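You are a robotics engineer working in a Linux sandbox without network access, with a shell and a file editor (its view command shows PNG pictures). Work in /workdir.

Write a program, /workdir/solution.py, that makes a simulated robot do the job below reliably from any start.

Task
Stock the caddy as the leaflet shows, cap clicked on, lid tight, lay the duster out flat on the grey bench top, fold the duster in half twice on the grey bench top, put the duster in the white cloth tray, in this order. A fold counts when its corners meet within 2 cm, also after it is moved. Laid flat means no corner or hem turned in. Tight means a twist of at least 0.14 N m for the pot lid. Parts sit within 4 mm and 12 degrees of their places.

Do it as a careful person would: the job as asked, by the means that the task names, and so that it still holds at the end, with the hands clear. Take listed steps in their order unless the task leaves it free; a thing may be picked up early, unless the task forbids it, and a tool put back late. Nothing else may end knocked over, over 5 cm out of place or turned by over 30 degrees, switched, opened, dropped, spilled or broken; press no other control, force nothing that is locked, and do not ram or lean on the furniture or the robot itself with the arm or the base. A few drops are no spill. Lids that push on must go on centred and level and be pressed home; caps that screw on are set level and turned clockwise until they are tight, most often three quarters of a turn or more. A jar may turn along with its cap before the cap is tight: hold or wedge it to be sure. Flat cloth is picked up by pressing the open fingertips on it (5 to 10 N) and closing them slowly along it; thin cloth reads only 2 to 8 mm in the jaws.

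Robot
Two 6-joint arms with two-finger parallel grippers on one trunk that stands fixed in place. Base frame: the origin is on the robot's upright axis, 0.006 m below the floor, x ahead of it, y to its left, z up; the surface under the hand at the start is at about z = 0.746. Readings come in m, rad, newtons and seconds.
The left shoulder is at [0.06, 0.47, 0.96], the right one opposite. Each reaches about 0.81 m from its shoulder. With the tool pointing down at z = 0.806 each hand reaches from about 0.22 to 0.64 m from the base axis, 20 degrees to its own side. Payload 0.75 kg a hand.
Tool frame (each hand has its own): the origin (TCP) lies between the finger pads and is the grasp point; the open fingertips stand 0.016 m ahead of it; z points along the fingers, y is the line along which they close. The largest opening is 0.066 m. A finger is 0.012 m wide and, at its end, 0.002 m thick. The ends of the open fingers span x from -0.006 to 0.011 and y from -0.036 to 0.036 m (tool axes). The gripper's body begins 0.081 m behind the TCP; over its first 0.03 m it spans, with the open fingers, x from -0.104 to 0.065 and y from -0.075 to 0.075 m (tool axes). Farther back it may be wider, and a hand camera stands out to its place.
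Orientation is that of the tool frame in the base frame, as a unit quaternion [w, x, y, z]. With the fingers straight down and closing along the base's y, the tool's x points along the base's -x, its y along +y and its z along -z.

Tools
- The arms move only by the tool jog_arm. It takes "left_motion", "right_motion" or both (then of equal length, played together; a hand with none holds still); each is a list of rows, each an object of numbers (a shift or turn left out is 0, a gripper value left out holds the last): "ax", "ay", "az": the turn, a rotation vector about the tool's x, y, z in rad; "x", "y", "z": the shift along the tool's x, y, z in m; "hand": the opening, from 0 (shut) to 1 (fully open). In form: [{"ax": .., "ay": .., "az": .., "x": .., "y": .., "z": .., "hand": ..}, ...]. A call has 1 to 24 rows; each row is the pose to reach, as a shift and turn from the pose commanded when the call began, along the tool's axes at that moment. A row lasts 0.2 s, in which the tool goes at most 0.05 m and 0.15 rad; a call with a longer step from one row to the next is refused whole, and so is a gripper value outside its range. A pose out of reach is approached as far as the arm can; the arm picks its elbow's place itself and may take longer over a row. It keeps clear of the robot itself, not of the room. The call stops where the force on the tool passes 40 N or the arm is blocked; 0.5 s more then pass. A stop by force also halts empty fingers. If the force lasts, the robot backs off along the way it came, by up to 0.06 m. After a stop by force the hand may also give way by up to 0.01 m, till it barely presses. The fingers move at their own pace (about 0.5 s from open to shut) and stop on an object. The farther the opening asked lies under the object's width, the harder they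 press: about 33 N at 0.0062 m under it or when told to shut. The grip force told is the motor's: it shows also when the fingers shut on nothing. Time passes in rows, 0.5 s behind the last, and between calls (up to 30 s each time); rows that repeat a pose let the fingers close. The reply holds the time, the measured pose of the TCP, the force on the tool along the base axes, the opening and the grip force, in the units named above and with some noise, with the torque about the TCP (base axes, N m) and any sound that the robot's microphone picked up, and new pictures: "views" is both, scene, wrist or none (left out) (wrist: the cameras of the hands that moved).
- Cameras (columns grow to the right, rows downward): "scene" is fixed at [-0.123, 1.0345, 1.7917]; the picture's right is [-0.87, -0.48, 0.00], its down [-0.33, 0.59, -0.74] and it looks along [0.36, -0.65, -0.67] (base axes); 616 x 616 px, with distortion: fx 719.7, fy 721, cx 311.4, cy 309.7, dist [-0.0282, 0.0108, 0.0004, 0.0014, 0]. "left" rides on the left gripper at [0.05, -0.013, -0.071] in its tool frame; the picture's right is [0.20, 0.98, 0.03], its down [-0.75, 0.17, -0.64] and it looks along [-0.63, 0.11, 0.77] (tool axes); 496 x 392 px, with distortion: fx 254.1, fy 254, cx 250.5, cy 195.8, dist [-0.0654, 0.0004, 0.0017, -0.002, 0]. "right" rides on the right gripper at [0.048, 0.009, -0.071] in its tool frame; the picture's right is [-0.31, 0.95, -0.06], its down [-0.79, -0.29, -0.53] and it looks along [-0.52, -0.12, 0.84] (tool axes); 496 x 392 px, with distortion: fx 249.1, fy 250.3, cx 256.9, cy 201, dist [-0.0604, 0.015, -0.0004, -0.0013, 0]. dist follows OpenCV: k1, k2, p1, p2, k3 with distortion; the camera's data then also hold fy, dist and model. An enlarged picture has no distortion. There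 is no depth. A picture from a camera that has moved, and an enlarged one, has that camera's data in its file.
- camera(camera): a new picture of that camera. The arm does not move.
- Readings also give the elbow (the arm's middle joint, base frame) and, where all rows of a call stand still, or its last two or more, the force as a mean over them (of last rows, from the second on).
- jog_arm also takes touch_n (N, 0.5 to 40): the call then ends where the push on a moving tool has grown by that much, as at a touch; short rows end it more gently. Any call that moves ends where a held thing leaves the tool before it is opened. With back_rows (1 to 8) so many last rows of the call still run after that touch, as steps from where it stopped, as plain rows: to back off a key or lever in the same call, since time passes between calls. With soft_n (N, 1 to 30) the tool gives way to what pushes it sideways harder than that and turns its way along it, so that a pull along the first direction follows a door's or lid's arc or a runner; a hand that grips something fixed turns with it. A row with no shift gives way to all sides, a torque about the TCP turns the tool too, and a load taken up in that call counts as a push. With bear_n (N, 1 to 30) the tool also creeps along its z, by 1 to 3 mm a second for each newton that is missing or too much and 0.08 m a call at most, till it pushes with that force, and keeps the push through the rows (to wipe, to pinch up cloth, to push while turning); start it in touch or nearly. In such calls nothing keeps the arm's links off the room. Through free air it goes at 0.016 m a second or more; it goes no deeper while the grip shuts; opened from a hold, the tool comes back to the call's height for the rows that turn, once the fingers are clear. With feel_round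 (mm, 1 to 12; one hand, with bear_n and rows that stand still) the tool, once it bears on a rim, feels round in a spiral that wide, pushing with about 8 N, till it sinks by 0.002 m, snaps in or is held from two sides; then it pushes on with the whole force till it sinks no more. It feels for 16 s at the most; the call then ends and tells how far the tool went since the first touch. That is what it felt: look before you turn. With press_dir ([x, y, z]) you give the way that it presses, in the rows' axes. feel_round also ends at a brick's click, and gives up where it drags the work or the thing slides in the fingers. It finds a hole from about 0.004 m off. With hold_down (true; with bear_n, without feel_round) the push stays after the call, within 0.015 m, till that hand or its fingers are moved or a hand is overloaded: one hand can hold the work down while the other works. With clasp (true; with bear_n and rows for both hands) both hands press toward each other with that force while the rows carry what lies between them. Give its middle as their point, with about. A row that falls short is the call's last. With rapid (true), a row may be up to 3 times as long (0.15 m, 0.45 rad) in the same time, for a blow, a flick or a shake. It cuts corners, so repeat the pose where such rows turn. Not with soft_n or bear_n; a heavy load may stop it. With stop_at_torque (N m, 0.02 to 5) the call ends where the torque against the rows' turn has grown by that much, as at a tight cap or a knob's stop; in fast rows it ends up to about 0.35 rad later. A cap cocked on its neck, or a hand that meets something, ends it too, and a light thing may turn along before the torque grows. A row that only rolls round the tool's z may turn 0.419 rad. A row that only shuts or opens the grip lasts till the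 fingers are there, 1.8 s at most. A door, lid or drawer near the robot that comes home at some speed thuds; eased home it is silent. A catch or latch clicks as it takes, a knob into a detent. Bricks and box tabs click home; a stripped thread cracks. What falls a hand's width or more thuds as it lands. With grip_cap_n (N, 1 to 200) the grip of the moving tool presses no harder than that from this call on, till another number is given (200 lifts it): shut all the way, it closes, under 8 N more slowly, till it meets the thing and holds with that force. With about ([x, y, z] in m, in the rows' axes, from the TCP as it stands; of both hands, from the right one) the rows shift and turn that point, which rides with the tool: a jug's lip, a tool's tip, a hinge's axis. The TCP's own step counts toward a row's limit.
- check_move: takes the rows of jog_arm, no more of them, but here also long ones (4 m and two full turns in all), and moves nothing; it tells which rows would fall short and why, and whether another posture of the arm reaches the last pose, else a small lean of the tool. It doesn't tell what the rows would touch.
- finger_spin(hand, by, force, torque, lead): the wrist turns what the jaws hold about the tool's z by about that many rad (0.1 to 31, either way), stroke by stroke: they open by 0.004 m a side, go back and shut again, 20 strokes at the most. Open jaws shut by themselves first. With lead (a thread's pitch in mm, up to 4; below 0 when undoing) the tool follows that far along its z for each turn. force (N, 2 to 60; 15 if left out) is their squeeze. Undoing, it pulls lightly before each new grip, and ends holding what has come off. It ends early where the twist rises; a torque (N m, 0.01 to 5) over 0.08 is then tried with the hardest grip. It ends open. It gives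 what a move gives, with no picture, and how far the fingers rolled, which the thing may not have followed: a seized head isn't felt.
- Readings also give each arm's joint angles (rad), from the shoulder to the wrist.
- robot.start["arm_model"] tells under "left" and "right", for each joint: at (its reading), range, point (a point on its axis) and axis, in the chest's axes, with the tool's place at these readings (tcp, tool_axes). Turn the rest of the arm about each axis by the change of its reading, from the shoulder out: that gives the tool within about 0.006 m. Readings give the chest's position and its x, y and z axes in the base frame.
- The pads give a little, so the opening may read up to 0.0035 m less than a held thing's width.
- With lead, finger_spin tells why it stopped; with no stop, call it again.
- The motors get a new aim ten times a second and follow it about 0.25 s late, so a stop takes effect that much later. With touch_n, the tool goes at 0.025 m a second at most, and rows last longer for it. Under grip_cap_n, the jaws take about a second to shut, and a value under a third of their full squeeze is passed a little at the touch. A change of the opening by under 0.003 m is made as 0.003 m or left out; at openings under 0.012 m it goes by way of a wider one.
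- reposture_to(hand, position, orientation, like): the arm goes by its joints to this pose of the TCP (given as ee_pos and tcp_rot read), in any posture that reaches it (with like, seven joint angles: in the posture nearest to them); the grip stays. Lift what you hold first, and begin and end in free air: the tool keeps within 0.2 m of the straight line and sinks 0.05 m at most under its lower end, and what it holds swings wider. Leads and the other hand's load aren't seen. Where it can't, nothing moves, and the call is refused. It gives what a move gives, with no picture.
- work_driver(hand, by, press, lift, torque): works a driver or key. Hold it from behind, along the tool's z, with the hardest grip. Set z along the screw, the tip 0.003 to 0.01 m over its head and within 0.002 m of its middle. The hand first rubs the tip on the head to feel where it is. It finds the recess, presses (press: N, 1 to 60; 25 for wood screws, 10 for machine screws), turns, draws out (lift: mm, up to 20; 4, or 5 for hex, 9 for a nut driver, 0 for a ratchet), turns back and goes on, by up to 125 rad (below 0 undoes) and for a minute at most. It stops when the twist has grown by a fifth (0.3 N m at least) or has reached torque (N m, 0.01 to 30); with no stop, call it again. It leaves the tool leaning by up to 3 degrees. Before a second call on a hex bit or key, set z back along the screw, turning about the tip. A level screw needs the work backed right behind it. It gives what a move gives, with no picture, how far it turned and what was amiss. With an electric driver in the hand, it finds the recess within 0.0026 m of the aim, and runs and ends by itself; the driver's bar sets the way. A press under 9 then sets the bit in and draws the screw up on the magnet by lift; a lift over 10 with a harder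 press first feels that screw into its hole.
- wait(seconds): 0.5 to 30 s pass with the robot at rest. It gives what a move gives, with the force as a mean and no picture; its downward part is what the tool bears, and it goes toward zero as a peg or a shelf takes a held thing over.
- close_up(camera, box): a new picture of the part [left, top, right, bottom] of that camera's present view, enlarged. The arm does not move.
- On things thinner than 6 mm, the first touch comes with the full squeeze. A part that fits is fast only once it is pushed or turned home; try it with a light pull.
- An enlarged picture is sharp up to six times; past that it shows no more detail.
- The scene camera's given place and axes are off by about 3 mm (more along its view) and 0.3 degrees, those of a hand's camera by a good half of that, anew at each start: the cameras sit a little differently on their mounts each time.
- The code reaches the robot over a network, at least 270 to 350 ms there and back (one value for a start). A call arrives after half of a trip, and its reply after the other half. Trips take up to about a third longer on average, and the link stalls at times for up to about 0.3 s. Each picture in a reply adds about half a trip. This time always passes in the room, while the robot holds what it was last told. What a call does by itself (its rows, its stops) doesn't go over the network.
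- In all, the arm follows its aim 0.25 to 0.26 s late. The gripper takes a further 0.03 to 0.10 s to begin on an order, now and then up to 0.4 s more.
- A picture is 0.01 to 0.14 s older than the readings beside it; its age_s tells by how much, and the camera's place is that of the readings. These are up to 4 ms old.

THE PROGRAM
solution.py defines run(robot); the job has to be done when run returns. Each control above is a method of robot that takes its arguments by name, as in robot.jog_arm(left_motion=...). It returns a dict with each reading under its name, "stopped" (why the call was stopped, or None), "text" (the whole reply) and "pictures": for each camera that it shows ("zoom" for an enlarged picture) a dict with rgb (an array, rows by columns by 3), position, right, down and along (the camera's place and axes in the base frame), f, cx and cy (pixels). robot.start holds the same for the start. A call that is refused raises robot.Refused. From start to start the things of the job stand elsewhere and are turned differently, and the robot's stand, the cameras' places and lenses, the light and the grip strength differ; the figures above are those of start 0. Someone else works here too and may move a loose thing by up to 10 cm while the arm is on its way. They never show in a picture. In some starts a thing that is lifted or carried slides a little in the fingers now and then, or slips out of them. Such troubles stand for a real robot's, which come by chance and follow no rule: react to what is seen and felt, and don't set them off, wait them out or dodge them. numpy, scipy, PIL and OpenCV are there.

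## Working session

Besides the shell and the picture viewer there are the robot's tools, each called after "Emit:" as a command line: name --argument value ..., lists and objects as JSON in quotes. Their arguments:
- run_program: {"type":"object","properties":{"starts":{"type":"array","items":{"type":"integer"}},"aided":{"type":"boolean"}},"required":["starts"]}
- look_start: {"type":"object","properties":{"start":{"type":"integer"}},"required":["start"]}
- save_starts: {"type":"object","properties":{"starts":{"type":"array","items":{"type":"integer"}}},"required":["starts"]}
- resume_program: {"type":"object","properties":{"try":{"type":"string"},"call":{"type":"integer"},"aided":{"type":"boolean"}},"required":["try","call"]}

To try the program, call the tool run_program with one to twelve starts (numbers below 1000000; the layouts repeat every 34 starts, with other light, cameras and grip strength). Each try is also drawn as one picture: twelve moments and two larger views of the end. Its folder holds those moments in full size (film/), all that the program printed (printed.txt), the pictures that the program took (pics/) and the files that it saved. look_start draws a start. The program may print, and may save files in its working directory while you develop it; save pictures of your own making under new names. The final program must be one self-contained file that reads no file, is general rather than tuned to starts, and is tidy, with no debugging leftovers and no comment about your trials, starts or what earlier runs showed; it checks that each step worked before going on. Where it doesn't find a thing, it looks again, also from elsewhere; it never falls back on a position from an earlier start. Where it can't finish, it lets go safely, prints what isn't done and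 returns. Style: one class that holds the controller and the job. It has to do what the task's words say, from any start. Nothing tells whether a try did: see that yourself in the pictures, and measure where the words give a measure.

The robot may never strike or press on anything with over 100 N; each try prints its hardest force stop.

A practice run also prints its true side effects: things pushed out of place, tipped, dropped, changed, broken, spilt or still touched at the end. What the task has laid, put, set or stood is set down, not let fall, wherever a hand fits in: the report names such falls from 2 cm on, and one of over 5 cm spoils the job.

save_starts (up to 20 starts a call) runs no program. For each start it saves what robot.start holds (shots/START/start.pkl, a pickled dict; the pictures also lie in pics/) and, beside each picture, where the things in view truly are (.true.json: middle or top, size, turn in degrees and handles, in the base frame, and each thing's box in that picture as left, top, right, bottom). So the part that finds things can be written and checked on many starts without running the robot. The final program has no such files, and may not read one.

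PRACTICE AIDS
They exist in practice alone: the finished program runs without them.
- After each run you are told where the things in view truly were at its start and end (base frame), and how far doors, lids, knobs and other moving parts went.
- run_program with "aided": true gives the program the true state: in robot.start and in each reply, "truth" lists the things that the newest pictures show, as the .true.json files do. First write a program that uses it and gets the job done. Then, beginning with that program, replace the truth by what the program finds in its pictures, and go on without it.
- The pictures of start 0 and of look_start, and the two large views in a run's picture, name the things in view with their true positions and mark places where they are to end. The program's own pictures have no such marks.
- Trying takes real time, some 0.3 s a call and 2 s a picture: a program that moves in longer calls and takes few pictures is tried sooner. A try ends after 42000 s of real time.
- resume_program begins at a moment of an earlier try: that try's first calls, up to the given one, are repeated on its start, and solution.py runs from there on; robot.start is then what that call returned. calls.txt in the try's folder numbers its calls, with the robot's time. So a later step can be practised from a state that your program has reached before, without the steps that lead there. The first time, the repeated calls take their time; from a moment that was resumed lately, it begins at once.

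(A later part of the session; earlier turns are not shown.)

```bash
cd /workdir && cat src/30_control.py src/35_plan.py
```

```text
class Job:
    """The controller of both arms and the job that they do."""

    def __init__(self, robot):
        self.robot = robot
        self.now = dict(robot.start)
        pictures = robot.start["pictures"]
        self.wide = dict(pictures)
        self.grey = {kind: np.full(3, 155.0) for kind in itertools.product(pictures, (False, True))}
        self.scene_frame = camera_pose(pictures["scene"])
        self.q = {hand: self.read_joints(hand) for hand in HANDS}
        self.aim = {hand: self.q[hand] - GRAVITY_LAG for hand in HANDS}
        self.going = {hand: np.zeros(6) for hand in HANDS}
        self.sag = {hand: GRAVITY_LAG for hand in HANDS}
        self.stand = {hand: np.eye(4) for hand in HANDS}
        self.zero = {hand: np.zeros(6) for hand in HANDS}
        self.mount = {hand: inverse(self.tool(hand)) @ camera_pose(pictures[hand]) for hand in HANDS}
        self.told_mount = dict(self.mount)
        self.level = BENCH_HEIGHT
        self.bench = None
        self.place = {}
        self.seated = []
        self.held = {hand: None for hand in HANDS}
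        self.lost = {}
        self.mishaps = 0
        self.clicked = False
        self.lid_turn = 0.0
        self.stocker = "left"
        self.site = None
        self.hem = None
        self.folds = 0
        self.hangs = 0
        self.pulls = 0
        self.random = np.random.default_rng(0)

    # ------------------------------------------------------------ readings

    def call(self, control, **arguments):
        reply = getattr(self.robot, control)(**arguments)
        self.now.update(reply)
        self.clicked |= any("heard" in line and ("snap" in line or "click" in line) for line in reply["text"].splitlines())
        for hand in HANDS:
            if hand + "_ee_pos" in reply:
                self.q[hand] = self.read_joints(hand)
        return reply

    def read_joints(self, hand):
        """The joint readings, sharpened by the tool's position, which is told more finely."""
        q = np.array(self.now[hand + "_joint angles"])[JOINTS]
        rates = joint_rates(hand, q)[3:]
        miss = np.array(self.now[hand + "_ee_pos"]) - forward(hand, q)[:3, 3]
        return q + rates.T @ np.linalg.solve(rates @ rates.T + 0.1 * np.eye(3), miss)

    @staticmethod
    def sharpen(hand, q, tool):
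        """The joint readings near q that give this reading of the tool's pose."""
        weights = np.repeat([0.3, 1.0], 3)
        here = inverse(forward(hand, q))
        rates = np.array([six_of(here @ forward(hand, q + 1e-5 * step)) for step in np.eye(6)]) * weights / 1e-5
        return q + np.linalg.solve(rates @ rates.T + 1e-4 * np.eye(6), rates @ (six_of(here @ tool) * weights))

    def tool(self, hand, q=None):
        """Where the tool truly is, now or at these joint readings."""
        return self.stand[hand] @ forward(hand, (self.q[hand] if q is None else q) + self.zero[hand])

    def posture(self, hand, tool):
        """The joint readings at which the tool truly has this pose."""
        return backward(hand, inverse(self.stand[hand]) @ tool) - self.zero[hand]

    def width(self, hand):
        return self.now[hand + "_grip_width"]

    def force(self, hand):
        return np.array(self.now[hand + "_wrist_force"])

    # ------------------------------------------------------------ motion

    def lead(self, hand, path):
        """Aims that run ahead of a joint path by what gravity and friction will hold each joint back."""
        anchor, aims = self.q[hand], []
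        for q in path:
            moved = ((q - anchor) * self.going[hand] > 0) | (np.abs(q - anchor) > 0.35 * FRICTION_LAG)
            self.going[hand] = np.where(moved, np.sign(q - anchor), self.going[hand])
            anchor = np.where(moved, q, anchor)
            aims.append(q - self.sag[hand] + self.going[hand] * FRICTION_LAG)
        return np.array(aims)

    def strain(self, hand, q, force):
        """How far the aims must lie beyond a posture for the fingers to push straight down."""
        return -force * joint_rates(hand, q + self.zero[hand], PADS)[5] / STIFFNESS

    def play(self, aims, widths=None, **options):
        """Send joint aims for one or both arms as rows; gives the last reply."""
        aims = {hand: np.clip(path, JOINT_LOW - JOINT_SPARE, JOINT_HIGH + JOINT_SPARE) for hand, path in aims.items()}
        count = max(len(path) for path in aims.values())
        frames = {hand: [forward(hand, q) for q in [self.aim[hand], *path] + [path[-1]] * (count - len(path))]
                  for hand, path in aims.items()}
        rows = {hand: [] for hand in aims}
        for i in range(count):
            steps = [six_of(inverse(path[i]) @ path[i + 1]) for path in frames.values()]
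            longest = max(max(length(step[:3]) / 0.148, length(step[3:]) / 0.049) for step in steps)
            pieces = int(longest / (3 if options.get("rapid") else 1)) + 1
            for hand, path in frames.items():
                opening = (widths or {}).get(hand)
                opening = opening if opening is None else np.broadcast_to(opening, count)[i]
                rows[hand] += [(between(path[i], path[i + 1], (k + 1) / pieces), opening) for k in range(pieces)]
        origin = {hand: path[0] for hand, path in frames.items()}
        total = len(next(iter(rows.values())))
        for chunk in np.array_split(np.arange(total), -(-total // 24)):
            motions = {}
            for hand in aims:
                motions[hand + "_motion"] = [self.row(inverse(origin[hand]) @ rows[hand][i][0], rows[hand][i][1])
                                             for i in chunk]
                origin[hand] = rows[hand][chunk[-1]][0]
            reply = self.call("jog_arm", **motions, **options)
            reply["whole"] = not reply["stopped"] and "out of reach" not in reply["text"]
            if not reply["whole"]:
                break
        for hand, path in aims.items():
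            self.aim[hand] = np.array(path[-1])
            if not reply["whole"]:
                self.aim[hand], self.sag[hand], self.going[hand] = self.q[hand], GRAVITY_LAG, np.zeros(6)
        return reply

    @staticmethod
    def row(step, opening=None):
        row = dict(zip(("ax", "ay", "az", "x", "y", "z"), map(float, six_of(step))))
        if opening is not None:
            row["hand"] = float(np.clip(opening / OPENING, 0, 1))
        return row

    def follow(self, paths, widths=None, touching=False, **options):
        """Move one or both arms along joint paths; in free air, learn how far they sag."""
        if any(q[1] > JOINT_HIGH[1] + 0.1 or q[2] < JOINT_LOW[2] - 0.2 for path in paths.values() for q in path):
            raise RuntimeError("a way leads out of reach")
        reply = self.play({hand: self.lead(hand, path) for hand, path in paths.items()}, widths, **options)
        if reply["stopped"] or "meet the other arm" in reply["text"]:
            raise RuntimeError(reply["stopped"] or "the arms are in each other's way")
        if reply["whole"] and not touching:
            for hand in paths:
                sag = self.q[hand] - self.aim[hand] + self.going[hand] * FRICTION_LAG
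                self.sag[hand] = sag - 0.5 * np.clip(sag - self.sag[hand], -0.005, 0.005)
                if (np.abs(sag - GRAVITY_LAG) > 0.025 + 2 * GRAVITY_LAG).any():
                    self.note('RESYNC', hand, sag * 1000)  #D
                    self.aim[hand], self.sag[hand] = self.aim[hand] + sag - GRAVITY_LAG, GRAVITY_LAG

    @staticmethod
    def eased(rows):
        """The parts of a way that its rows reach, with a soft start and end."""
        steps = np.r_[0.5, np.ones(max(0, int(np.ceil(rows - 1.25)))), 0.55, 0.2]
        return np.cumsum(steps) / steps.sum()

    def joint_path(self, hand, start, end, step=0.045):
        frames = [forward(hand, q) for q in np.linspace(start, end, 7)]
        moves = np.array([six_of(inverse(a) @ b) for a, b in zip(frames, frames[1:])])
        rows = max(6 * length(moves[:, :3]).max() / 0.14, 6 * length(moves[:, 3:]).max() / step,
                   np.abs(end - start).max() / 0.25)
        return [start + part * (end - start) for part in self.eased(rows)]

    def straight_path(self, hand, start, end, step=0.02):
        move = six_of(inverse(start) @ end)
        rows = max(length(move[:3]) / 0.12, length(move[3:]) / step)
        return [self.posture(hand, between(start, end, part)) for part in self.eased(rows)]

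    def slide(self, hand, goal, step=0.02, width=None, touching=False):
        self.follow({hand: self.straight_path(hand, self.tool(hand), goal, step)}, {hand: width}, touching)

    def approach(self, hand, goal, gaps, way=-UP):
        """Near a pose by stages, so that the arm learns its lag without turning back."""
        for gap in gaps:
            self.slide(hand, shifted(goal, -gap * way), 0.012)
            miss = goal[:3, 3] - gap * way - self.tool(hand)[:3, 3]
            if length(miss) > 0.018 or (miss @ way > 0.005 and -self.force(hand) @ way > 8):
                raise RuntimeError("something is in the hand's way")

    def set_jaws(self, hand, width):
        return self.play({hand: [self.aim[hand]]}, {hand: width})

    def stir(self, hand, radius):
        """Swing the fingertips once round by the wrist alone."""
        tool = forward(hand, self.aim[hand])
        wrist = carry(tool, -HAND_LENGTH * UP)
        swings = radius / (HAND_LENGTH + 0.03) * heading(np.arange(10) * 0.7 + 900 * radius)
        self.play({hand: [backward(hand, hinge(turn(way), wrist) @ tool) for way in swings] + [self.aim[hand]]})

    def push(self, hand, force):
        """Push straight down for a moment."""
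        aim, strain = self.aim[hand], self.strain(hand, self.q[hand], force)
        parts = np.r_[np.linspace(0, 1, int(force / 3) + 2)[1:], 1, 1, 0.5, 0]
        self.play({hand: aim + np.outer(parts, strain)})


    # ------------------------------------------------------------ keeping clear

    def clearance(self, hand, q, width=OPENING, skip=(), load=None):
        """How near an arm and its load come to the robot's platform, the bench and the things on it."""
        tool = self.tool(hand, q)
        points = carry(tool, hand_points(width))
        told = np.vstack([points, carry(forward(hand, q), hand_points(width))])
        platform = np.maximum(told[:, 0] - PLATFORM_EDGE, told[:, 2] - PLATFORM_TOP).min()
        load = load or self.held[hand]
        if load:
            points = np.vstack([points, carry(tool @ load[1], body_points(load[0]))])
            skip = (*skip, load[0])
        forearm = self.arm_spine(hand, q)[8:14]
        girth = np.r_[np.zeros(len(points)), np.full(len(forearm), 0.04)]
        points = np.vstack([points, forearm[:, :3]])
        gaps = [distance_to(name, frame, points) for name, frame in self.place.items() if name not in skip]
        if "bench" not in skip:
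            gaps.append(points[:, 2] - self.level)
        return min((np.min(gaps, 0) - girth).min(), platform)

    def arm_gap(self, postures):
        left, right = (self.arm_spine(hand, postures[hand]) for hand in HANDS)
        return (length(left[:, None, :3] - right[:, :3]) - left[:, 3:] - right[:, 3]).min()

    def route(self, hand, goal):
        """A joint path to a posture: straight if that is clear, else by way of raised ones."""
        start = self.q[hand]
        wanted = min(0.04, 0.8 * self.clearance(hand, start), 0.8 * self.clearance(hand, goal))

        def raised(q, height, drawn):
            tool = self.tool(hand, q)
            back = unit(flat(SHOULDER[hand] - tool[:3, 3])) * drawn
            lifted = shifted(tool, max(0.0, self.level + height - tool[2, 3]) * UP + back)
            return np.clip(self.posture(hand, lifted), JOINT_LOW, JOINT_HIGH)

        detours = [[]] + [[raised(start, height, 0.0), raised((start + goal) / 2, height, drawn),
                           raised(goal, height, 0.0)] for drawn in (0.0, 0.12) for height in (0.2, 0.28, 0.36)]
        options = []
        for detour in detours:
            stops = [start, *detour, goal]
            path = [q for a, b in zip(stops, stops[1:]) if np.abs(a - b).max() > 0.003
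                    for q in self.joint_path(hand, a, b)] or [goal]
            options.append((min(self.clearance(hand, q) for q in path), path))
            if options[-1][0] >= wanted:
                break
        return max(options, key=lambda option: option[0])[1]

    def make_room(self, hand, postures, watch=None):
        """Take the other arm away if it is near these postures or hides the points to watch."""
        other = OTHER[hand]
        near = min(self.arm_gap({hand: q, other: self.q[other]}) for q in postures) < 0.04
        if near or (watch is not None and self.hidden(other, self.q[other], watch) > 0):
            spines = np.vstack([self.arm_spine(hand, q)[:, :3] for q in postures])
            self.follow({other: self.route(other, self.resting_posture(other, watch, spines))})

    def travel(self, hand, goal, width=None):
        path = self.route(hand, goal)
        self.make_room(hand, path)
        self.follow({hand: path}, {hand: width})

    def park(self, points):
        """Take both arms out of the scene camera's way to some points."""
        goals = {hand: self.resting_posture(hand, points) for hand in HANDS}
        if any(np.abs(q - self.q[hand]).max() > 0.05 for hand, q in goals.items()):
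            self.go(goals, {hand: OPENING for hand in HANDS if not self.held[hand]})

    def hand_gap(self, postures):
        """How near the hands and forearms come to each other."""
        points = hand_points(0.03)[hand_points(0.03)[:, 2] < -0.05]
        left, right = (np.vstack([carry(self.tool(hand, q), points), self.arm_spine(hand, q)[7:14, :3]])
                       for hand, q in {**self.q, **postures}.items())
        girth = np.r_[np.zeros(len(points)), np.full(7, 0.05)]
        return (length(left[:, None] - right) - girth[:, None] - girth).min()

    def go(self, goals, widths):
        """Take one or both arms to some postures; where they would meet, one waits or both swing outward."""
        routes, options = {hand: np.array([self.q[hand], *self.route(hand, q)]) for hand, q in goals.items()}, []
        wanted = min(0.03, self.hand_gap({}) - 0.002, self.hand_gap(goals) - 0.002)
        for outward, delay in itertools.product((0.0, 0.12, 0.25), (0, 4, -4, 10, -10, 24, -24)):
            paths = {}
            for hand, route in routes.items():
                swung = route - outward * np.outer(np.sin(np.linspace(0, np.pi, len(route))), np.eye(6)[0])
                clear = outward and min(self.clearance(hand, q, skip=("duster",)) for q in swung) > 0.005
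                paths[hand] = [*[route[0]] * int(SENSE[hand] * delay), *(swung if clear else route)[1:]]
            options.append((min(self.hand_gap({hand: path[:row + 1][-1] for hand, path in paths.items()})
                                for row in range(max(map(len, paths.values())))), paths))
            if options[-1][0] >= wanted:
                break
        if outward or delay: self.note('   go', outward, delay, options[0][0], options[-1][0])  #D
        self.follow(max(options, key=lambda option: option[0])[1], widths)

    def within_reach(self, hand, rotation, tips, level_jaws=False):
        """The pose with the fingertips at a place, leaned outward as far as the arm needs it."""
        tool = pose(rotation, tips - rotation @ TIPS)
        axis = np.cross(unit(flat(tips - SHOULDER[hand])), UP)
        if level_jaws:
            axis = rotation[:, 1] * np.sign(rotation[:, 1] @ axis)

        def strained(lean):
            q = self.posture(hand, hinge(turn(axis * lean), tips) @ tool)
            return q[1] > JOINT_HIGH[1] - 0.02 or q[2] < 0.68 or q[4] > 1.85

        lean = 0.0
        if strained(lean):
            for step in 0.6 * 0.5 ** np.arange(9):
                lean += step * strained(lean + step)
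        return hinge(turn(axis * lean), tips) @ tool
```

```bash
cd /workdir && cat tmp/seq.py; python tmp/seq.py '09[3-5]*' | cut -c1-260; cat tmp/gap.py; python tmp/gap.py '09[3-5]*' | cut -c1-200
```

```text
"""seq.py RUNGLOB: actions and true states"""
import sys,glob,re,numpy as np
for g in sys.argv[1:]:
  for r in sorted(glob.glob('runs/'+g)):
    out=[];act=''
    for l in open(r+'/notes.txt'):
        if ' LAY ' in l: act+=('S' if '0.354' in l else 'L')+('f' if 'True' in l else '')
        elif ' grips ' in l and l.strip().endswith('True'):
            v=[float(x) for x in re.findall(r'-?\d+\.\d*',l.split('grips')[1])[:4]];d=np.subtract(v[2:],v[:2]);act+='n' if d[1]<-abs(d[0]) else 'f' if d[1]>abs(d[0]) else 'l' if d[0]<0 else 'r'
        elif 'SMOOTH' in l: act+='sm'
        elif 'PULL' in l: act+='p'
        elif 'SWIVEL' in l: act+='sw'
        elif 'BRUSH' in l: act+='br'
        elif 'FAILED fold' in l: act+='X'
        elif ' cloth area' in l and '[[' in l:
            o=float(re.search(r'\| \(([\d.]+)',l)[1]);c=np.array(eval(re.search(r'\[\[.*\]\]',l)[0]),float)
            s=np.linalg.norm(np.roll(c,-1,0)-c,axis=1);d=np.linalg.norm(c[:2]-c[2:],axis=1);n=[354,272]*2
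            e=min((s-n).min(),(d-446.4).min())
            out.append(f"{act}>{l[1:].split()[0]}:{o*100:.0f}/{-e:.0f}"+('*' if e>-10 and o>.96 else ''));act=''
    print(r[5:],' '.join(out))
093_start10 >410:28/293 p>419:39/212 p>428:65/153 p>437:75/108 lS>461:91/62 nS>484:92/62 nS>507:92/61 nS>530:91/64 nS>552:92/62 nS>575:91/63 nS>597:92/62 nS>619:92/62 rX>637:51/259 pX>646:51/259 rXX>658:51/259 nS>680:91/60 nX>697:45/343 fSf>721:83/143 sm>733:7
093_start12 >391:27/286 p>400:43/198 p>409:58/191 nX>427:53/275 lS>449:97/57 sm>461:92/65 lL>494:95/89 sm>506:91/74 rS>540:96/59 sm>552:90/71 lL>574:96/68 sm>586:90/75 rS>620:96/61 sm>632:90/66 lX>651:42/224 lS>675:93/128 sm>687:90/130 nS>710:89/167 nS>731:82/
093_start13 >401:26/297 p>410:49/237 p>419:60/226 nL>446:95/51 sm>458:95/48 rS>482:98/32 sm>494:95/31 sm>506:94/35 rL>530:100/20 sm>542:96/27 nLf>567:96/62 sm>579:92/34 sm>591:94/45 rS>613:100/17 sm>625:97/18 r>660:52/258 sw>670:52/258 >713:27/416 >719:27/416 
093_start14 >431:24/286 p>440:50/246 nS>465:83/87 lS>499:89/62 lL>521:88/59 p>530:87/62 p>539:85/78 lS>562:93/59 fSf>587:99/72 sm>599:94/36 sm>611:94/37 p>620:93/45 rL>643:98/20 sm>655:99/23 nLf>679:97/77 sm>691:94/33 sm>703:92/53 sm>715:92/31 sm>727:95/37 lS>
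093_start2 >410:27/269 p>419:43/250 p>428:51/251 nLf>457:88/89 X>463:88/89 nL>490:99/8* sm>502:96/18 nLf>526:88/74 sm>538:83/75 sm>550:84/69 sm>562:85/66 nL>585:94/55 sm>597:92/40 p>606:86/72 p>615:78/134 lS>647:99/30 sm>659:90/37 p>668:86/91 p>677:83/130 fX>6
093_start26 
093_start28 >402:28/278 p>411:38/225 p>421:51/236 nL>456:81/92 lS>480:92/59 nS>503:91/61 nS>525:92/61 nS>548:91/62 nS>571:92/62 nS>594:92/60 nS>617:92/61 nS>640:92/60 nS>663:91/62 nS>686:91/63 nS>709:92/62 nS>732:92/62
093_start30 >413:32/274 p>422:73/153 lS>445:98/10 sm>457:95/17 sm>469:94/22 sm>481:96/14 p>490:95/19 p>499:93/41 rL>522:98/38 sm>534:97/35 fLf>558:98/49 sm>570:97/60 sm>582:94/28 rS>606:98/18 sm>618:97/24 sm>630:92/36 rL>653:99/15 sm>665:99/18 nLf>698:91/116 s
093_start32 >498:30/287 p>507:41/222 p>516:60/180 nL>543:89/77 p>552:86/82 p>561:83/88 p>570:88/83 nL>592:90/59 p>601:89/59 p>610:86/59 p>619:93/59 sm>631:87/64 nL>655:93/92 sm>667:92/61 p>676:89/60 p>685:84/86 rS>713:92/59 sm>725:89/62 p>734:89/91 p>743:86/13
093_start33 >461:32/306 p>470:40/213 p>479:56/184 p>488:59/161 p>497:69/124 nX>523:70/115 lS>547:90/57 nS>570:92/56 nS>593:91/58 nS>615:92/59 nS>638:92/60 nS>660:91/62 nX>680:30/306 p>689:30/308 p>698:30/286 p>707:30/286 p>716:31/286 p>725:31/290 p>734:31/287 
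093_start5 >509:32/256 p>519:46/217 p>528:65/158 nL>564:73/180 p>573:70/180 p>582:66/184 fSf>606:94/53 sm>618:91/25 sm>630:95/13 p>639:89/56 sm>651:94/24 p>660:90/61 lS>687:98/6* sm>699:98/8* rL>727:99/7* sm>739:97/11 nLf>763:97/43 sm>775:96/46 p>784:93/59 sm>
093_start6 >430:24/311 p>439:47/193 p>448:59/155 nLf>476:97/32 sm>488:92/45 sm>500:92/48 p>509:90/58 sm>521:93/19 sm>533:96/19 lS>561:98/16 sm>573:97/22 p>582:92/51 rL>614:98/46 sm>626:97/48 nLf>651:88/90 sm>663:92/49 sm>675:92/44 rS>698:97/28 sm>710:98/22 p>7
094_start35 
094_start37 
094_start38 
094_start41 
094_start42 
094_start45 
094_start49 
094_start50 
094_start51 
094_start52 
094_start53 
094_start54 
095_start35 >403:29/275 p>412:68/133 p>421:82/94 rS>447:88/107 fS>473:97/16 fS>499:97/23 nX>524:23/334 p>533:26/329 p>543:26/330 p>552:27/328 p>566:27/326 p>580:27/318 p>594:29/319 p>608:29/312 p>622:29/312 p>636:29/312 p>650:29/312 p>664:29/313 p>678:29/314 n
095_start37 >434:30/276 p>443:40/235 nL>472:59/277 p>481:55/281 p>490:55/281 p>499:55/281 p>513:57/281 p>527:57/288 nS>552:42/342 p>561:42/341 lX>588:43/353 p>597:44/354 p>606:44/357 p>615:49/335 p>629:48/334 p>643:48/335 fS>672:99/4* p>681:93/41 fS>706:100/4*
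095_start38 >407:36/248 p>416:53/183 p>425:66/173 lS>448:94/23 lL>472:97/50 fL>501:99/3* n>537:50/268 sw>548:51/269 >588:27/431 >594:27/431 >603:27/430 >613:27/430 >627:25/442 >635:25/442
095_start41 
095_start42 >617:33/267 p>626:58/187 nL>655:88/69 fL>678:99/9* n>715:50/260 X>721:50/260 X>727:50/260 X>733:50/260 X>739:50/260 X>745:50/260 X>751:50/260 X>757:50/260
095_start45 >451:30/282 p>461:58/183 nS>488:89/58 nL>512:100/3* nL>535:100/2* rS>571:93/76 fS>596:94/77 nS>621:95/60 nS>646:95/69 nS>670:97/60 nS>694:96/58 nS>718:97/62 nS>742:97/61 nS>767:96/66
095_start49 >408:30/282 p>417:44/220 p>427:56/221 nL>454:96/64 rX>480:92/88 fL>504:97/53 nL>528:100/6* f>578:51/269 sw>589:51/267 >629:27/423 >635:27/423 >644:27/425 >654:28/425 >667:26/438 >675:26/438
095_start50 
095_start51 >391:28/279 p>401:39/257 p>410:50/262 nS>437:84/80 rS>465:95/57 lL>490:99/3* n>526:50/256 sw>536:49/255 >577:25/422 >583:25/422 >592:25/424 >601:26/424 >614:27/421
095_start52 >560:29/267 p>569:53/188 nL>598:96/23 fL>622:98/12 f>658:51/262 sw>668:51/262 sw>678:50/262 X>715:45/267 p>724:44/267 p>733:45/267 rS>762:42/263 nS>788:43/258 p>797:43/259 p>806:44/260 p>815:44/260 nS>842:41/259
095_start53 >578:29/268 p>587:42/260 p>597:55/198 nL>624:88/92 lS>650:95/75 lL>684:97/87 nL>718:97/77 nL>742:96/80 nL>766:96/79 nL>789:97/78 nL>813:97/84 nL>836:98/10 n>886:51/252 sw>896:51/252 >936:26/420 >942:26/420 >952:27/419 >965:26/443
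095_start54 >412:25/299 p>421:39/243 p>430:62/218 nL>466:96/16 rS>501:98/17 r>537:50/266 sw>547:50/265 >587:25/434 p>596:25/433 p>605:25/434 p>614:25/435 >620:25/435 >631:25/433 >645:25/433
"""gap.py RUNGLOB: own-corner gaps from the flat state on"""
import sys,glob,re,numpy as np,itertools
for g in sys.argv[1:]:
  for r in sorted(glob.glob('runs/'+g)):
    out=[];on=False;last=None
    for l in open(r+'/notes.txt'):
        n=l[1:].split()[0] if l.strip() else ''
        if 'cloth track' in l:
            on=True;c=np.array(eval(re.search(r'\[\[.*\]\]',l)[0]),float);v=[float(x) for x in re.findall(r'-?\d+\.\d*',l.split('track')[1])[:7]]
            e=[]
            for p in (v[2:4],v[4:6]):
                i=np.linalg.norm(c-[*p,0],axis=1).argmin();e.append('%d,%d,%d'%tuple(c[i]-[*p,0]) if np.linalg.norm(c[i]-[*p,0])<70 else '-')
            out.append(f't{n}({v[0]}:{e[0]} {v[1]}:{e[1]})')
        elif ' LAY ' in l: on=False
        elif on and ' cloth area' in l and '[[' in l:
            c=np.array(eval(re.search(r'\[\[.*\]\]',l)[0]),float);o=float(re.search(r'\| \(([\d.]+)',l)[1])
            if last is not None and np.abs(c-last).max()<2: continue
            last=c;s=re.search(r'sides \[(.*?)\] dent (\d+)',l);s=s[1].replace('.','')+' d'+s[2]
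            if o>.35: out.append(f'\n    {n} [{s}] '+' '.join('%d,%d,%d'%tuple(c[a]-c[b]) for a,b in((0,3),(1,2))))
            else: out.append(f'\n    {n} [{s}] max {max(np.linalg.norm(a-b) for a,b in itertools.combinations(c,2)):.0f} '+' '.join('%d,%d,%d'%tuple(p-c.mean(0)*[1,1,0]) for p in c))
    if out: print(r[5:],' '.join(out))
093_start13 t645(2.02:1,-2,1 1.76:16,15,1) t649(2.07:1,-2,1 1.8:15,16,1) t653(1.97:1,-1,1 1.81:15,15,1) 
    660 [360 140 362 137 d12] 10,-10,0 25,0,-3 
    670 [352 146 363 138 d13] -9,-11,0 2,-35,-4 t700(2.05:-1,-1,1 1.55:-) 
    713 [182 140 186 153 d14] max 52 -11,-4,1 10,-26,19 3,22,1 -3,8,1 
    728 [184 139 188 147 d12] max 50 0,-11,1 27,0,19 -18,12,1 -9,0,1 
    737 [183 138 189 151 d12] max 49 8,-9,1 19,18,19 -22,-2,1 -5,-7,1 
    750 [174 138 174 150 d7] max 48 3,4,5 21,0,26 -21,4,5 -4,-9,5
095_start38 t522(1.73:9,-1,9 2.09:0,3,4) t526(2.06:3,2,8 2.16:2,2,4) t530(1.82:1,0,7 2.06:1,2,4) 
    537 [357 141 361 136 d6] -3,-1,-2 -18,20,-2 
    548 [355 141 364 132 d5] -1,3,-1 20,17,-1 t575(2.11:-3,-2,2 2.1:-) 
    588 [182 144 186 145 d10] max 35 14,-9,10 -6,2,1 -15,5,1 8,1,6 
    603 [180 144 185 147 d8] max 32 11,10,10 -4,-5,1 -8,-12,1 2,8,7 
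    613 [185 147 181 138 d11] max 32 -1,15,10 2,-7,1 5,-15,1 -5,7,6 
    627 [169 137 175 142 d15] max 14 0,-6,15 0,2,5 -1,-3,12 3,6,16
095_start42 t700(2.12:3,-4,13 2.05:-1,6,2) t704(1.93:3,0,13 2.07:0,5,2) t708(1.9:2,-5,13 1.99:3,4,2) 
    715 [354 135 359 133 d5] 11,3,4 13,4,4
095_start49 t549(1.96:-3,-7,1 1.18:-26,25,7) t556(1.97:-3,-7,1 1.16:-27,27,8) t563(1.96:-4,-7,1 1.15:-27,27,9) t567(2.03:-6,-4,1 2.0:-19,-3,9) t571(2.03:-6,-2,1 1.96:-22,-6,8) 
    578 [362 139 360 136 d6] 7,2,-5 -3,-1,0 
    589 [369 139 342 137 d9] 0,5,-4 1,-5,0 t616(1.01:-3,-8,1 1.21:-) 
    629 [190 143 190 146 d13] max 35 12,-10,19 -10,3,1 -12,8,2 10,-2,11 
    644 [186 145 191 145 d9] max 32 10,9,18 -4,-8,1 -9,-9,2 2,9,10 
    654 [187 148 187 150 d10] max 32 -2,13,18 5,-8,1 3,-13,2 -5,7,9 
    667 [184 139 177 137 d15] max 21 -5,-6,29 0,2,15 -4,-1,22 11,5,29
095_start51 t511(2.08:0,-2,1 2.07:-3,5,4) t515(2.11:0,-2,1 2.08:0,4,4) t519(2.1:1,-2,1 2.04:0,2,3) 
    526 [361 135 356 134 d8] 39,-18,1 10,12,-5 
    536 [358 136 359 136 d6] -15,-41,1 14,-9,-4 t563(2.05:-2,-4,1 2.19:-) 
    577 [176 146 180 143 d13] max 42 -5,-27,6 -11,7,15 8,7,25 7,12,1 
    592 [168 147 182 139 d14] max 42 23,-16,7 -12,-8,11 -3,13,20 -7,11,1 
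    601 [169 147 179 143 d11] max 44 27,9,2 -1,-15,12 -12,6,19 -12,0,1 
    614 [176 138 170 154 d20] max 39 22,0,8 -6,-10,13 -17,-1,5 1,12,5
095_start52 t643(2.07:-1,-6,8 2.09:0,5,7) t647(2.05:-4,-4,8 2.08:0,1,7) t651(1.79:-4,-6,8 2.07:0,2,7) 
    658 [358 134 359 140 d9] 10,3,-1 15,-2,2 
    668 [359 135 358 141 d9] 3,9,-1 10,10,1 
    678 [358 135 356 142 d8] -3,10,-1 2,14,1 
    715 [322 140 328 129 d11] -4,3,-1 6,12,2 
    724 [288 140 359 155 d53] -4,2,-1 6,13,1 
    733 [302 138 360 149 d47] -3,4,-2 8,12,1
095_start53 t857(1.17:6,47,22 1.98:-4,14,6) t864(1.17:6,47,21 1.98:-1,12,6) t871(1.17:6,47,21 1.98:-2,12,6) t875(1.34:15,17,21 2.07:-2,6,6) t879(1.18:14,20,20 2.04:-2,7,6) 
    886 [364 139 362 135 d11] -17,10,3 -13,17,-2 
    896 [363 139 361 137 d11] 11,17,3 14,14,-3 t923(1.65:-7,-1,1 1.56:-) 
    936 [189 145 188 137 d7] max 40 6,0,12 -2,3,1 -19,3,2 16,-7,15 
    952 [187 150 190 134 d12] max 40 -2,6,12 -2,-5,1 6,-19,2 -1,18,16 
    965 [182 140 178 134 d10] max 35 -6,-8,10 -2,8,5 -5,-11,9 15,11,27
095_start54 t522(1.91:0,-1,2 1.99:0,1,1) t526(1.91:0,0,2 2.18:1,2,1) t530(1.74:-2,0,3 1.71:1,1,1) 
    537 [352 137 363 129 d15] -6,-1,-2 -15,-6,0 
    547 [352 138 364 134 d7] -2,6,-2 -10,14,0 t574(1.69:-9,1,7 2.12:-) 
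    587 [169 141 188 133 d19] max 16 3,2,16 -7,1,5 0,-8,6 3,5,9 
    596 [171 129 188 133 d20] max 16 4,2,16 -7,2,4 -2,-9,6 5,5,8 
    605 [186 133 171 137 d19] max 16 4,1,14 -6,2,3 -2,-8,5 5,3,7 
    614 [170 145 187 130 d17] max 16 3,3,15 -6,0,3 0,-8,5 3,5,7 
    631 [173 146 188 132 d27] max 16 -3,3,13 2,-7,2 8,3,5 -7,1,6 
    645 [171 139 176 131 d15] max 14 -1,2,17 -2,-6,6 7,-2,9 -3,6,10
```

```bash
cd /workdir && python dev/show.py outlook hover rim_of rim_corners rim_box ring_depth put_aside resting_posture; cat dev/ed.py; cat tmp/cl.py tmp/show.py
```

```text
    def outlook(self, hand, target, distance, yaw=0.0):
        """A posture from which a hand's camera sees a place as nearly from above as the arm allows, or None."""
        way = bearing(target - SHOULDER[hand])
        for lean in np.arange(0, 1.3, 0.1):
            q = self.posture(hand, self.viewing_pose(hand, target, pointing_down(way + yaw, lean, way),
                                                     distance * (1 + 0.4 * lean)))
            if joint_room(q) > 0.05 and self.clearance(hand, q) > 0.03:
                return q
        return None
    def hover(self, hand, target, distance, yaw=0.0):
        q = self.outlook(hand, target, distance, yaw)
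        if q is not None:
            self.travel(hand, q, OPENING)
        return q is not None
def rim_of(share, grid):
    """The rim of the largest patch in a map of a level grid, if it is large enough for the duster."""
    mask = (cv2.GaussianBlur(share, (0, 0), 1) > 0.5).astype(np.uint8)
    mask = cv2.morphologyEx(cv2.morphologyEx(mask, cv2.MORPH_CLOSE, np.ones((5, 5))), cv2.MORPH_OPEN, np.ones((3, 3)))
    contour = max(cv2.findContours(mask, cv2.RETR_EXTERNAL, cv2.CHAIN_APPROX_NONE)[0], key=cv2.contourArea, default=None)
    if contour is None or cv2.contourArea(contour) < 3000:
        return None
    return even_ring(ndimage.gaussian_filter1d(grid[contour[:, 0, 1], contour[:, 0, 0]], 1, axis=0, mode="wrap"))
def rim_corners(rim):
    """The corners of a cloth's rim: tip, the ways of the rim before and after it, how square it is."""
    def spot(offset):
        return np.roll(rim, -offset, 0)

    def opening(before, after):
        return np.arctan2(np.cross(after, before)[:, 2], (after * before).sum(1)) % (2 * np.pi)

    sharp = opening(spot(-9) - rim, spot(9) - rim) + opening(spot(-20) - rim, spot(20) - rim)
    before, after = unit(spot(-32) - spot(-4)), unit(spot(32) - spot(4))
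    crooked = np.max([length(np.cross(spot(way * offset) - spot(way * 4), side))
                      for way, side in ((-1, before), (1, after)) for offset in range(0, 32, 4)], 0)
    square = np.exp(-((opening(before, after) - np.pi / 2) / 0.35) ** 2 - (crooked / 0.007) ** 2)
    tips = np.flatnonzero((sharp == ndimage.minimum_filter1d(sharp, 25, mode="wrap")) & (sharp < 5.2))
    return [(rim[i], before[i], after[i], square[i]) for i in tips]
def rim_box(rim):
    """The four-sided figure whose sides run along most of a rim, anticlockwise, a long side first."""
    box = np.c_[cv2.boxPoints(cv2.minAreaRect(rim[:, :2].astype(np.float32))), np.full(4, rim[0, 2])]
    box = box[::1 if ring_area(box) > 0 else -1]
    nearest = segment_gap(rim[:, None], box, np.roll(box, -1, 0)).argmin(1)
    lines = []
    for side in range(4):
        points = np.vstack([rim[nearest == side], box[side], box[(side + 1) % 4]])
        dx, dy, x, y = cv2.fitLine(1000 * points[:, :2].astype(np.float32), cv2.DIST_HUBER, 0, 0.01, 0.001).ravel()
        lines.append([dy, -dx, (dx * y - dy * x) / 1000])
    meets = np.cross(np.roll(lines, 1, 0), lines)
    box[:, :2] = meets[:, :2] / meets[:, 2:]
    return np.roll(box, int(length(box[1] - box[0]) < length(box[2] - box[1])), 0)
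def ring_depth(ring, points):
    """How far points lie inside a closed line."""
    return np.array([cv2.pointPolygonTest(ring[:, :2].astype(np.float32), point[:2].tolist(), True) for point in points])
    def put_aside(self, hand):
        """Set the load down on the bench where it can be taken better, and draw the hand back."""
        name = self.held[hand][0]
        placings = (self.best_placing(hand, self.held[hand], goal)
                    for goal in self.waysides(name, self.load_pose(hand)[:3, 3], hand))
        _, tool = next(filter(None, placings), (0, None))
        if tool is None:
            raise RuntimeError(f"there is no room to set the {name} down")
        self.travel(hand, self.posture(hand, shifted(tool, 0.045 * UP)))
        self.approach(hand, tool, (0.008,))
        self.slide(hand, shifted(tool, -0.003 * UP), 0.005, touching=True)
        self.place[name] = self.load_pose(hand)
        if name not in BARS:
            self.place[name] = pose(np.eye(3), flat(self.place[name][:3, 3]) + self.level * UP)
        self.let_go(hand)
        if name in BARS:
            self.lost[name] = self.extent(name, self.place.pop(name)).mean(0)
    def resting_posture(self, hand, points=None, away_from=None):
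        """A raised posture near the present one that hides little and leaves room for the other arm."""
        options = []
        for inward, reach in itertools.product(np.arange(-1.75, 0.6, 0.25), (0.22, 0.34, 0.46)):
            way = SENSE[hand] * inward
            q = backward(hand, pose(pointing_down(way), SHOULDER[hand] + reach * heading(way) + 0.11 * UP))
            cost = 0.02 * np.abs(q - self.q[hand])[:3].sum()
            if points is not None:
                cost += self.hidden(hand, q, points)
            if away_from is not None:
                spine = self.arm_spine(hand, q)
                cost += 20 * max(0.0, 0.2 - (length(spine[:, None, :3] - away_from).min(1) - spine[:, 3]).min())
            options.append((cost, q))
        return min(options, key=lambda option: option[0])[1]
def sub(f,a,b,n=1):
    f='/workdir/src/'+f if '/' not in f else f
    s=open(f).read();assert a in s,(f,a);open(f,'w').write(s.replace(a,b,n))
def put(f,name,text):
    """replace the function or method `name` by text"""
    import re
    f='/workdir/src/'+f if '/' not in f else f
    s=open(f).read();m=re.search(r'^( *)(@staticmethod\n *)?def '+name+r'\(',s,re.M);assert m,(f,name)
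    e=re.compile(r'\n+(?= {0,%d}\S)'%len(m[1])).search(s,m.end())
    open(f,'w').write(s[:m.start()]+text.strip('\n')+(s[e.start():] if e else '\n'))
"""cl.py COLS W RUNGLOB... : the cloth charts of some runs, one run per row"""
from dev.util import *
import os
cols,w=int(sys.argv[1]),int(sys.argv[2]);ims=[]
for g in sys.argv[3:]:
  for r in sorted(glob.glob('runs/'+g)):
    L=[cv2.resize(cv2.imread(f),(w,w),interpolation=cv2.INTER_AREA) for f in sorted(glob.glob(r+'/fit_*_cloth.jpg'),key=lambda f:int(f.split('fit_')[1].split('_')[0]))[:int(os.environ.get('N',99))]]
    while len(L)%cols:L.append(np.zeros((w,w,3),np.uint8))
    ims+=L
mont(ims,'tmp/o.png',cols)
"""show.py COLS W item... ; item = RUN:N (view of call N), RUN:fN (fit pictures of call N), or a file"""
from dev.util import *
cols,w=int(sys.argv[1]),int(sys.argv[2]);ims=[];C={}
for a in sys.argv[3:]:
    if ':' not in a: L=[cv2.imread(a)]
    else:
        run,ns=a.split(':');L=[]
        for n in ns.split(','):
            if n[0]=='f': L+=[cv2.imread(f) for f in sorted(glob.glob(f'runs/{run}/fit_{int(n[1:]):03d}_*'))]
            else:
                V=C.setdefault(run,None) or views(run);C[run]=V;k=max(k for k in V if k<=int(n));L.append(bgr(load(V[k])['image']))
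    for im in L:
        s=w/max(im.shape[:2]);im=cv2.resize(im,None,fx=s,fy=s,interpolation=cv2.INTER_AREA);cv2.putText(im,a[-22:],(3,12),0,.4,(255,255,255));ims.append(im)
H=max(i.shape[0] for i in ims);ims=[np.pad(i,((0,H-i.shape[0]),(0,w-i.shape[1]),(0,0))) for i in ims]
while len(ims)%cols: ims.append(ims[0]*0)
cv2.imwrite('tmp/o.png',np.vstack([np.hstack(ims[i:i+cols]) for i in range(0,len(ims),cols)]))
```

```bash
cd /workdir && cat tmp/tr.py; tmp/n.sh '095*' 'SNAP right|peek right' | cut -c1-250
```

```text
"""tr.py RUN from to : true corners and fingertips at pictures"""
from dev.util import *
r=sys.argv[1];j=state(r,'site');log=pickle.load(open(glob.glob(f'runs/{r}')[0]+'/log.pkl','rb'));T=inverse(j.to_true());last=None
f=lambda p:'%4d%5d%4d'%tuple(np.round((p-j.level*UP)*1000))
for e in log:
    if int(sys.argv[2])<=e['n']<=int(sys.argv[3]):
        d=[t for t in e['reply'].get('truth',[]) if t['name']=='duster']
        if d:
            s=' |'.join(f(p) for p in carry(T,np.array(d[0]['own_corners'])))
            if s!=last: print(e['n'],s,'  tips',' |'.join(f(carry(e['tool'][h],TIPS)) for h in HANDS))
            last=s
== 095_start35
== 095_start37
== 095_start38
[571 1062.1] SNAP right [[263, 75, 5], [614, 101, 1], [593, 83, 2], [264, 75, 12]] 0.0022 80 [1.6 3.3 5.9] 0.0
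[577 1073.4] SNAP right [[622, 73, 43], [609, 101, 1], [589, 82, 2], [614, 85, 42]] 0.0022 79 [-4.1 -1.5 2.8]
== 095_start41
== 095_start42
== 095_start45
== 095_start49
[612 1112.0] SNAP right [[252, 89, 1], [600, 85, 1], [598, 89, 1], [251, 89, 12]] 0.0022 76 [0.7 3.5 3.4] 0.0
[618 1123.2] SNAP right [[602, 58, 59], [599, 85, 1], [597, 89, 1], [604, 68, 52]] 0.0022 73 [-3.3 -2.5 2.9]
== 095_start50
== 095_start51
[559 1063.8] SNAP right [[607, 41, 2], [297, 35, 18], [284, 42, 14], [622, 81, 1]] 0.0072 80 [1.6 2.1 3.5] 0.0
[565 1075.5] SNAP right [[606, 40, 2], [594, 64, 39], [611, 63, 47], [620, 80, 1]] 0.0024 79 [-7.8 -3. 3.1]
== 095_start52
[701 1306.5] SNAP right [[317, 89, 8], [643, 45, 7], [640, 32, 6], [323, 85, 12]] 0.0 93 [0.5 0.9 1.2] 0.0
[704 1313.7] SNAP right [[316, 89, 7], [631, 28, 8], [626, 14, 6], [322, 85, 12]] 0.0 86 [0.3 1.4 2.6] 0.006
[707 1320.9] SNAP right [[317, 90, 8], [613, 10, 8], [607, -3, 6], [322, 85, 12]] 0.0 80 [-0.8 0.2 3. ] 0.012
== 095_start53
[919 1614.1] SNAP right [[276, 23, 17], [622, 47, 2], [607, 33, 4], [269, 5, 8]] 0.002 82 [0.5 1.3 5.1] 0.0
[925 1625.2] SNAP right [[619, 33, 52], [622, 47, 2], [605, 37, 7], [627, 26, 52]] 0.002 85 [-3.9 -2.7 1.7]
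== 095_start54
[570 1087.5] SNAP right [[283, 81, 13], [606, 106, 7], [615, 94, 7], [275, 72, 15]] 0.002 82 [1. 2. 4.3] 0.0
[576 1099.4] SNAP right [[607, 94, 50], [602, 107, 6], [611, 96, 7], [611, 100, 42]] 0.002 91 [-5.9 -3.4 3.6]
```

```bash
cd /workdir && python tmp/show.py 3 496 095_start52:701,704,707 095_start38:571 095_start51:559 095_start53:919
```

```text
(no output)
```

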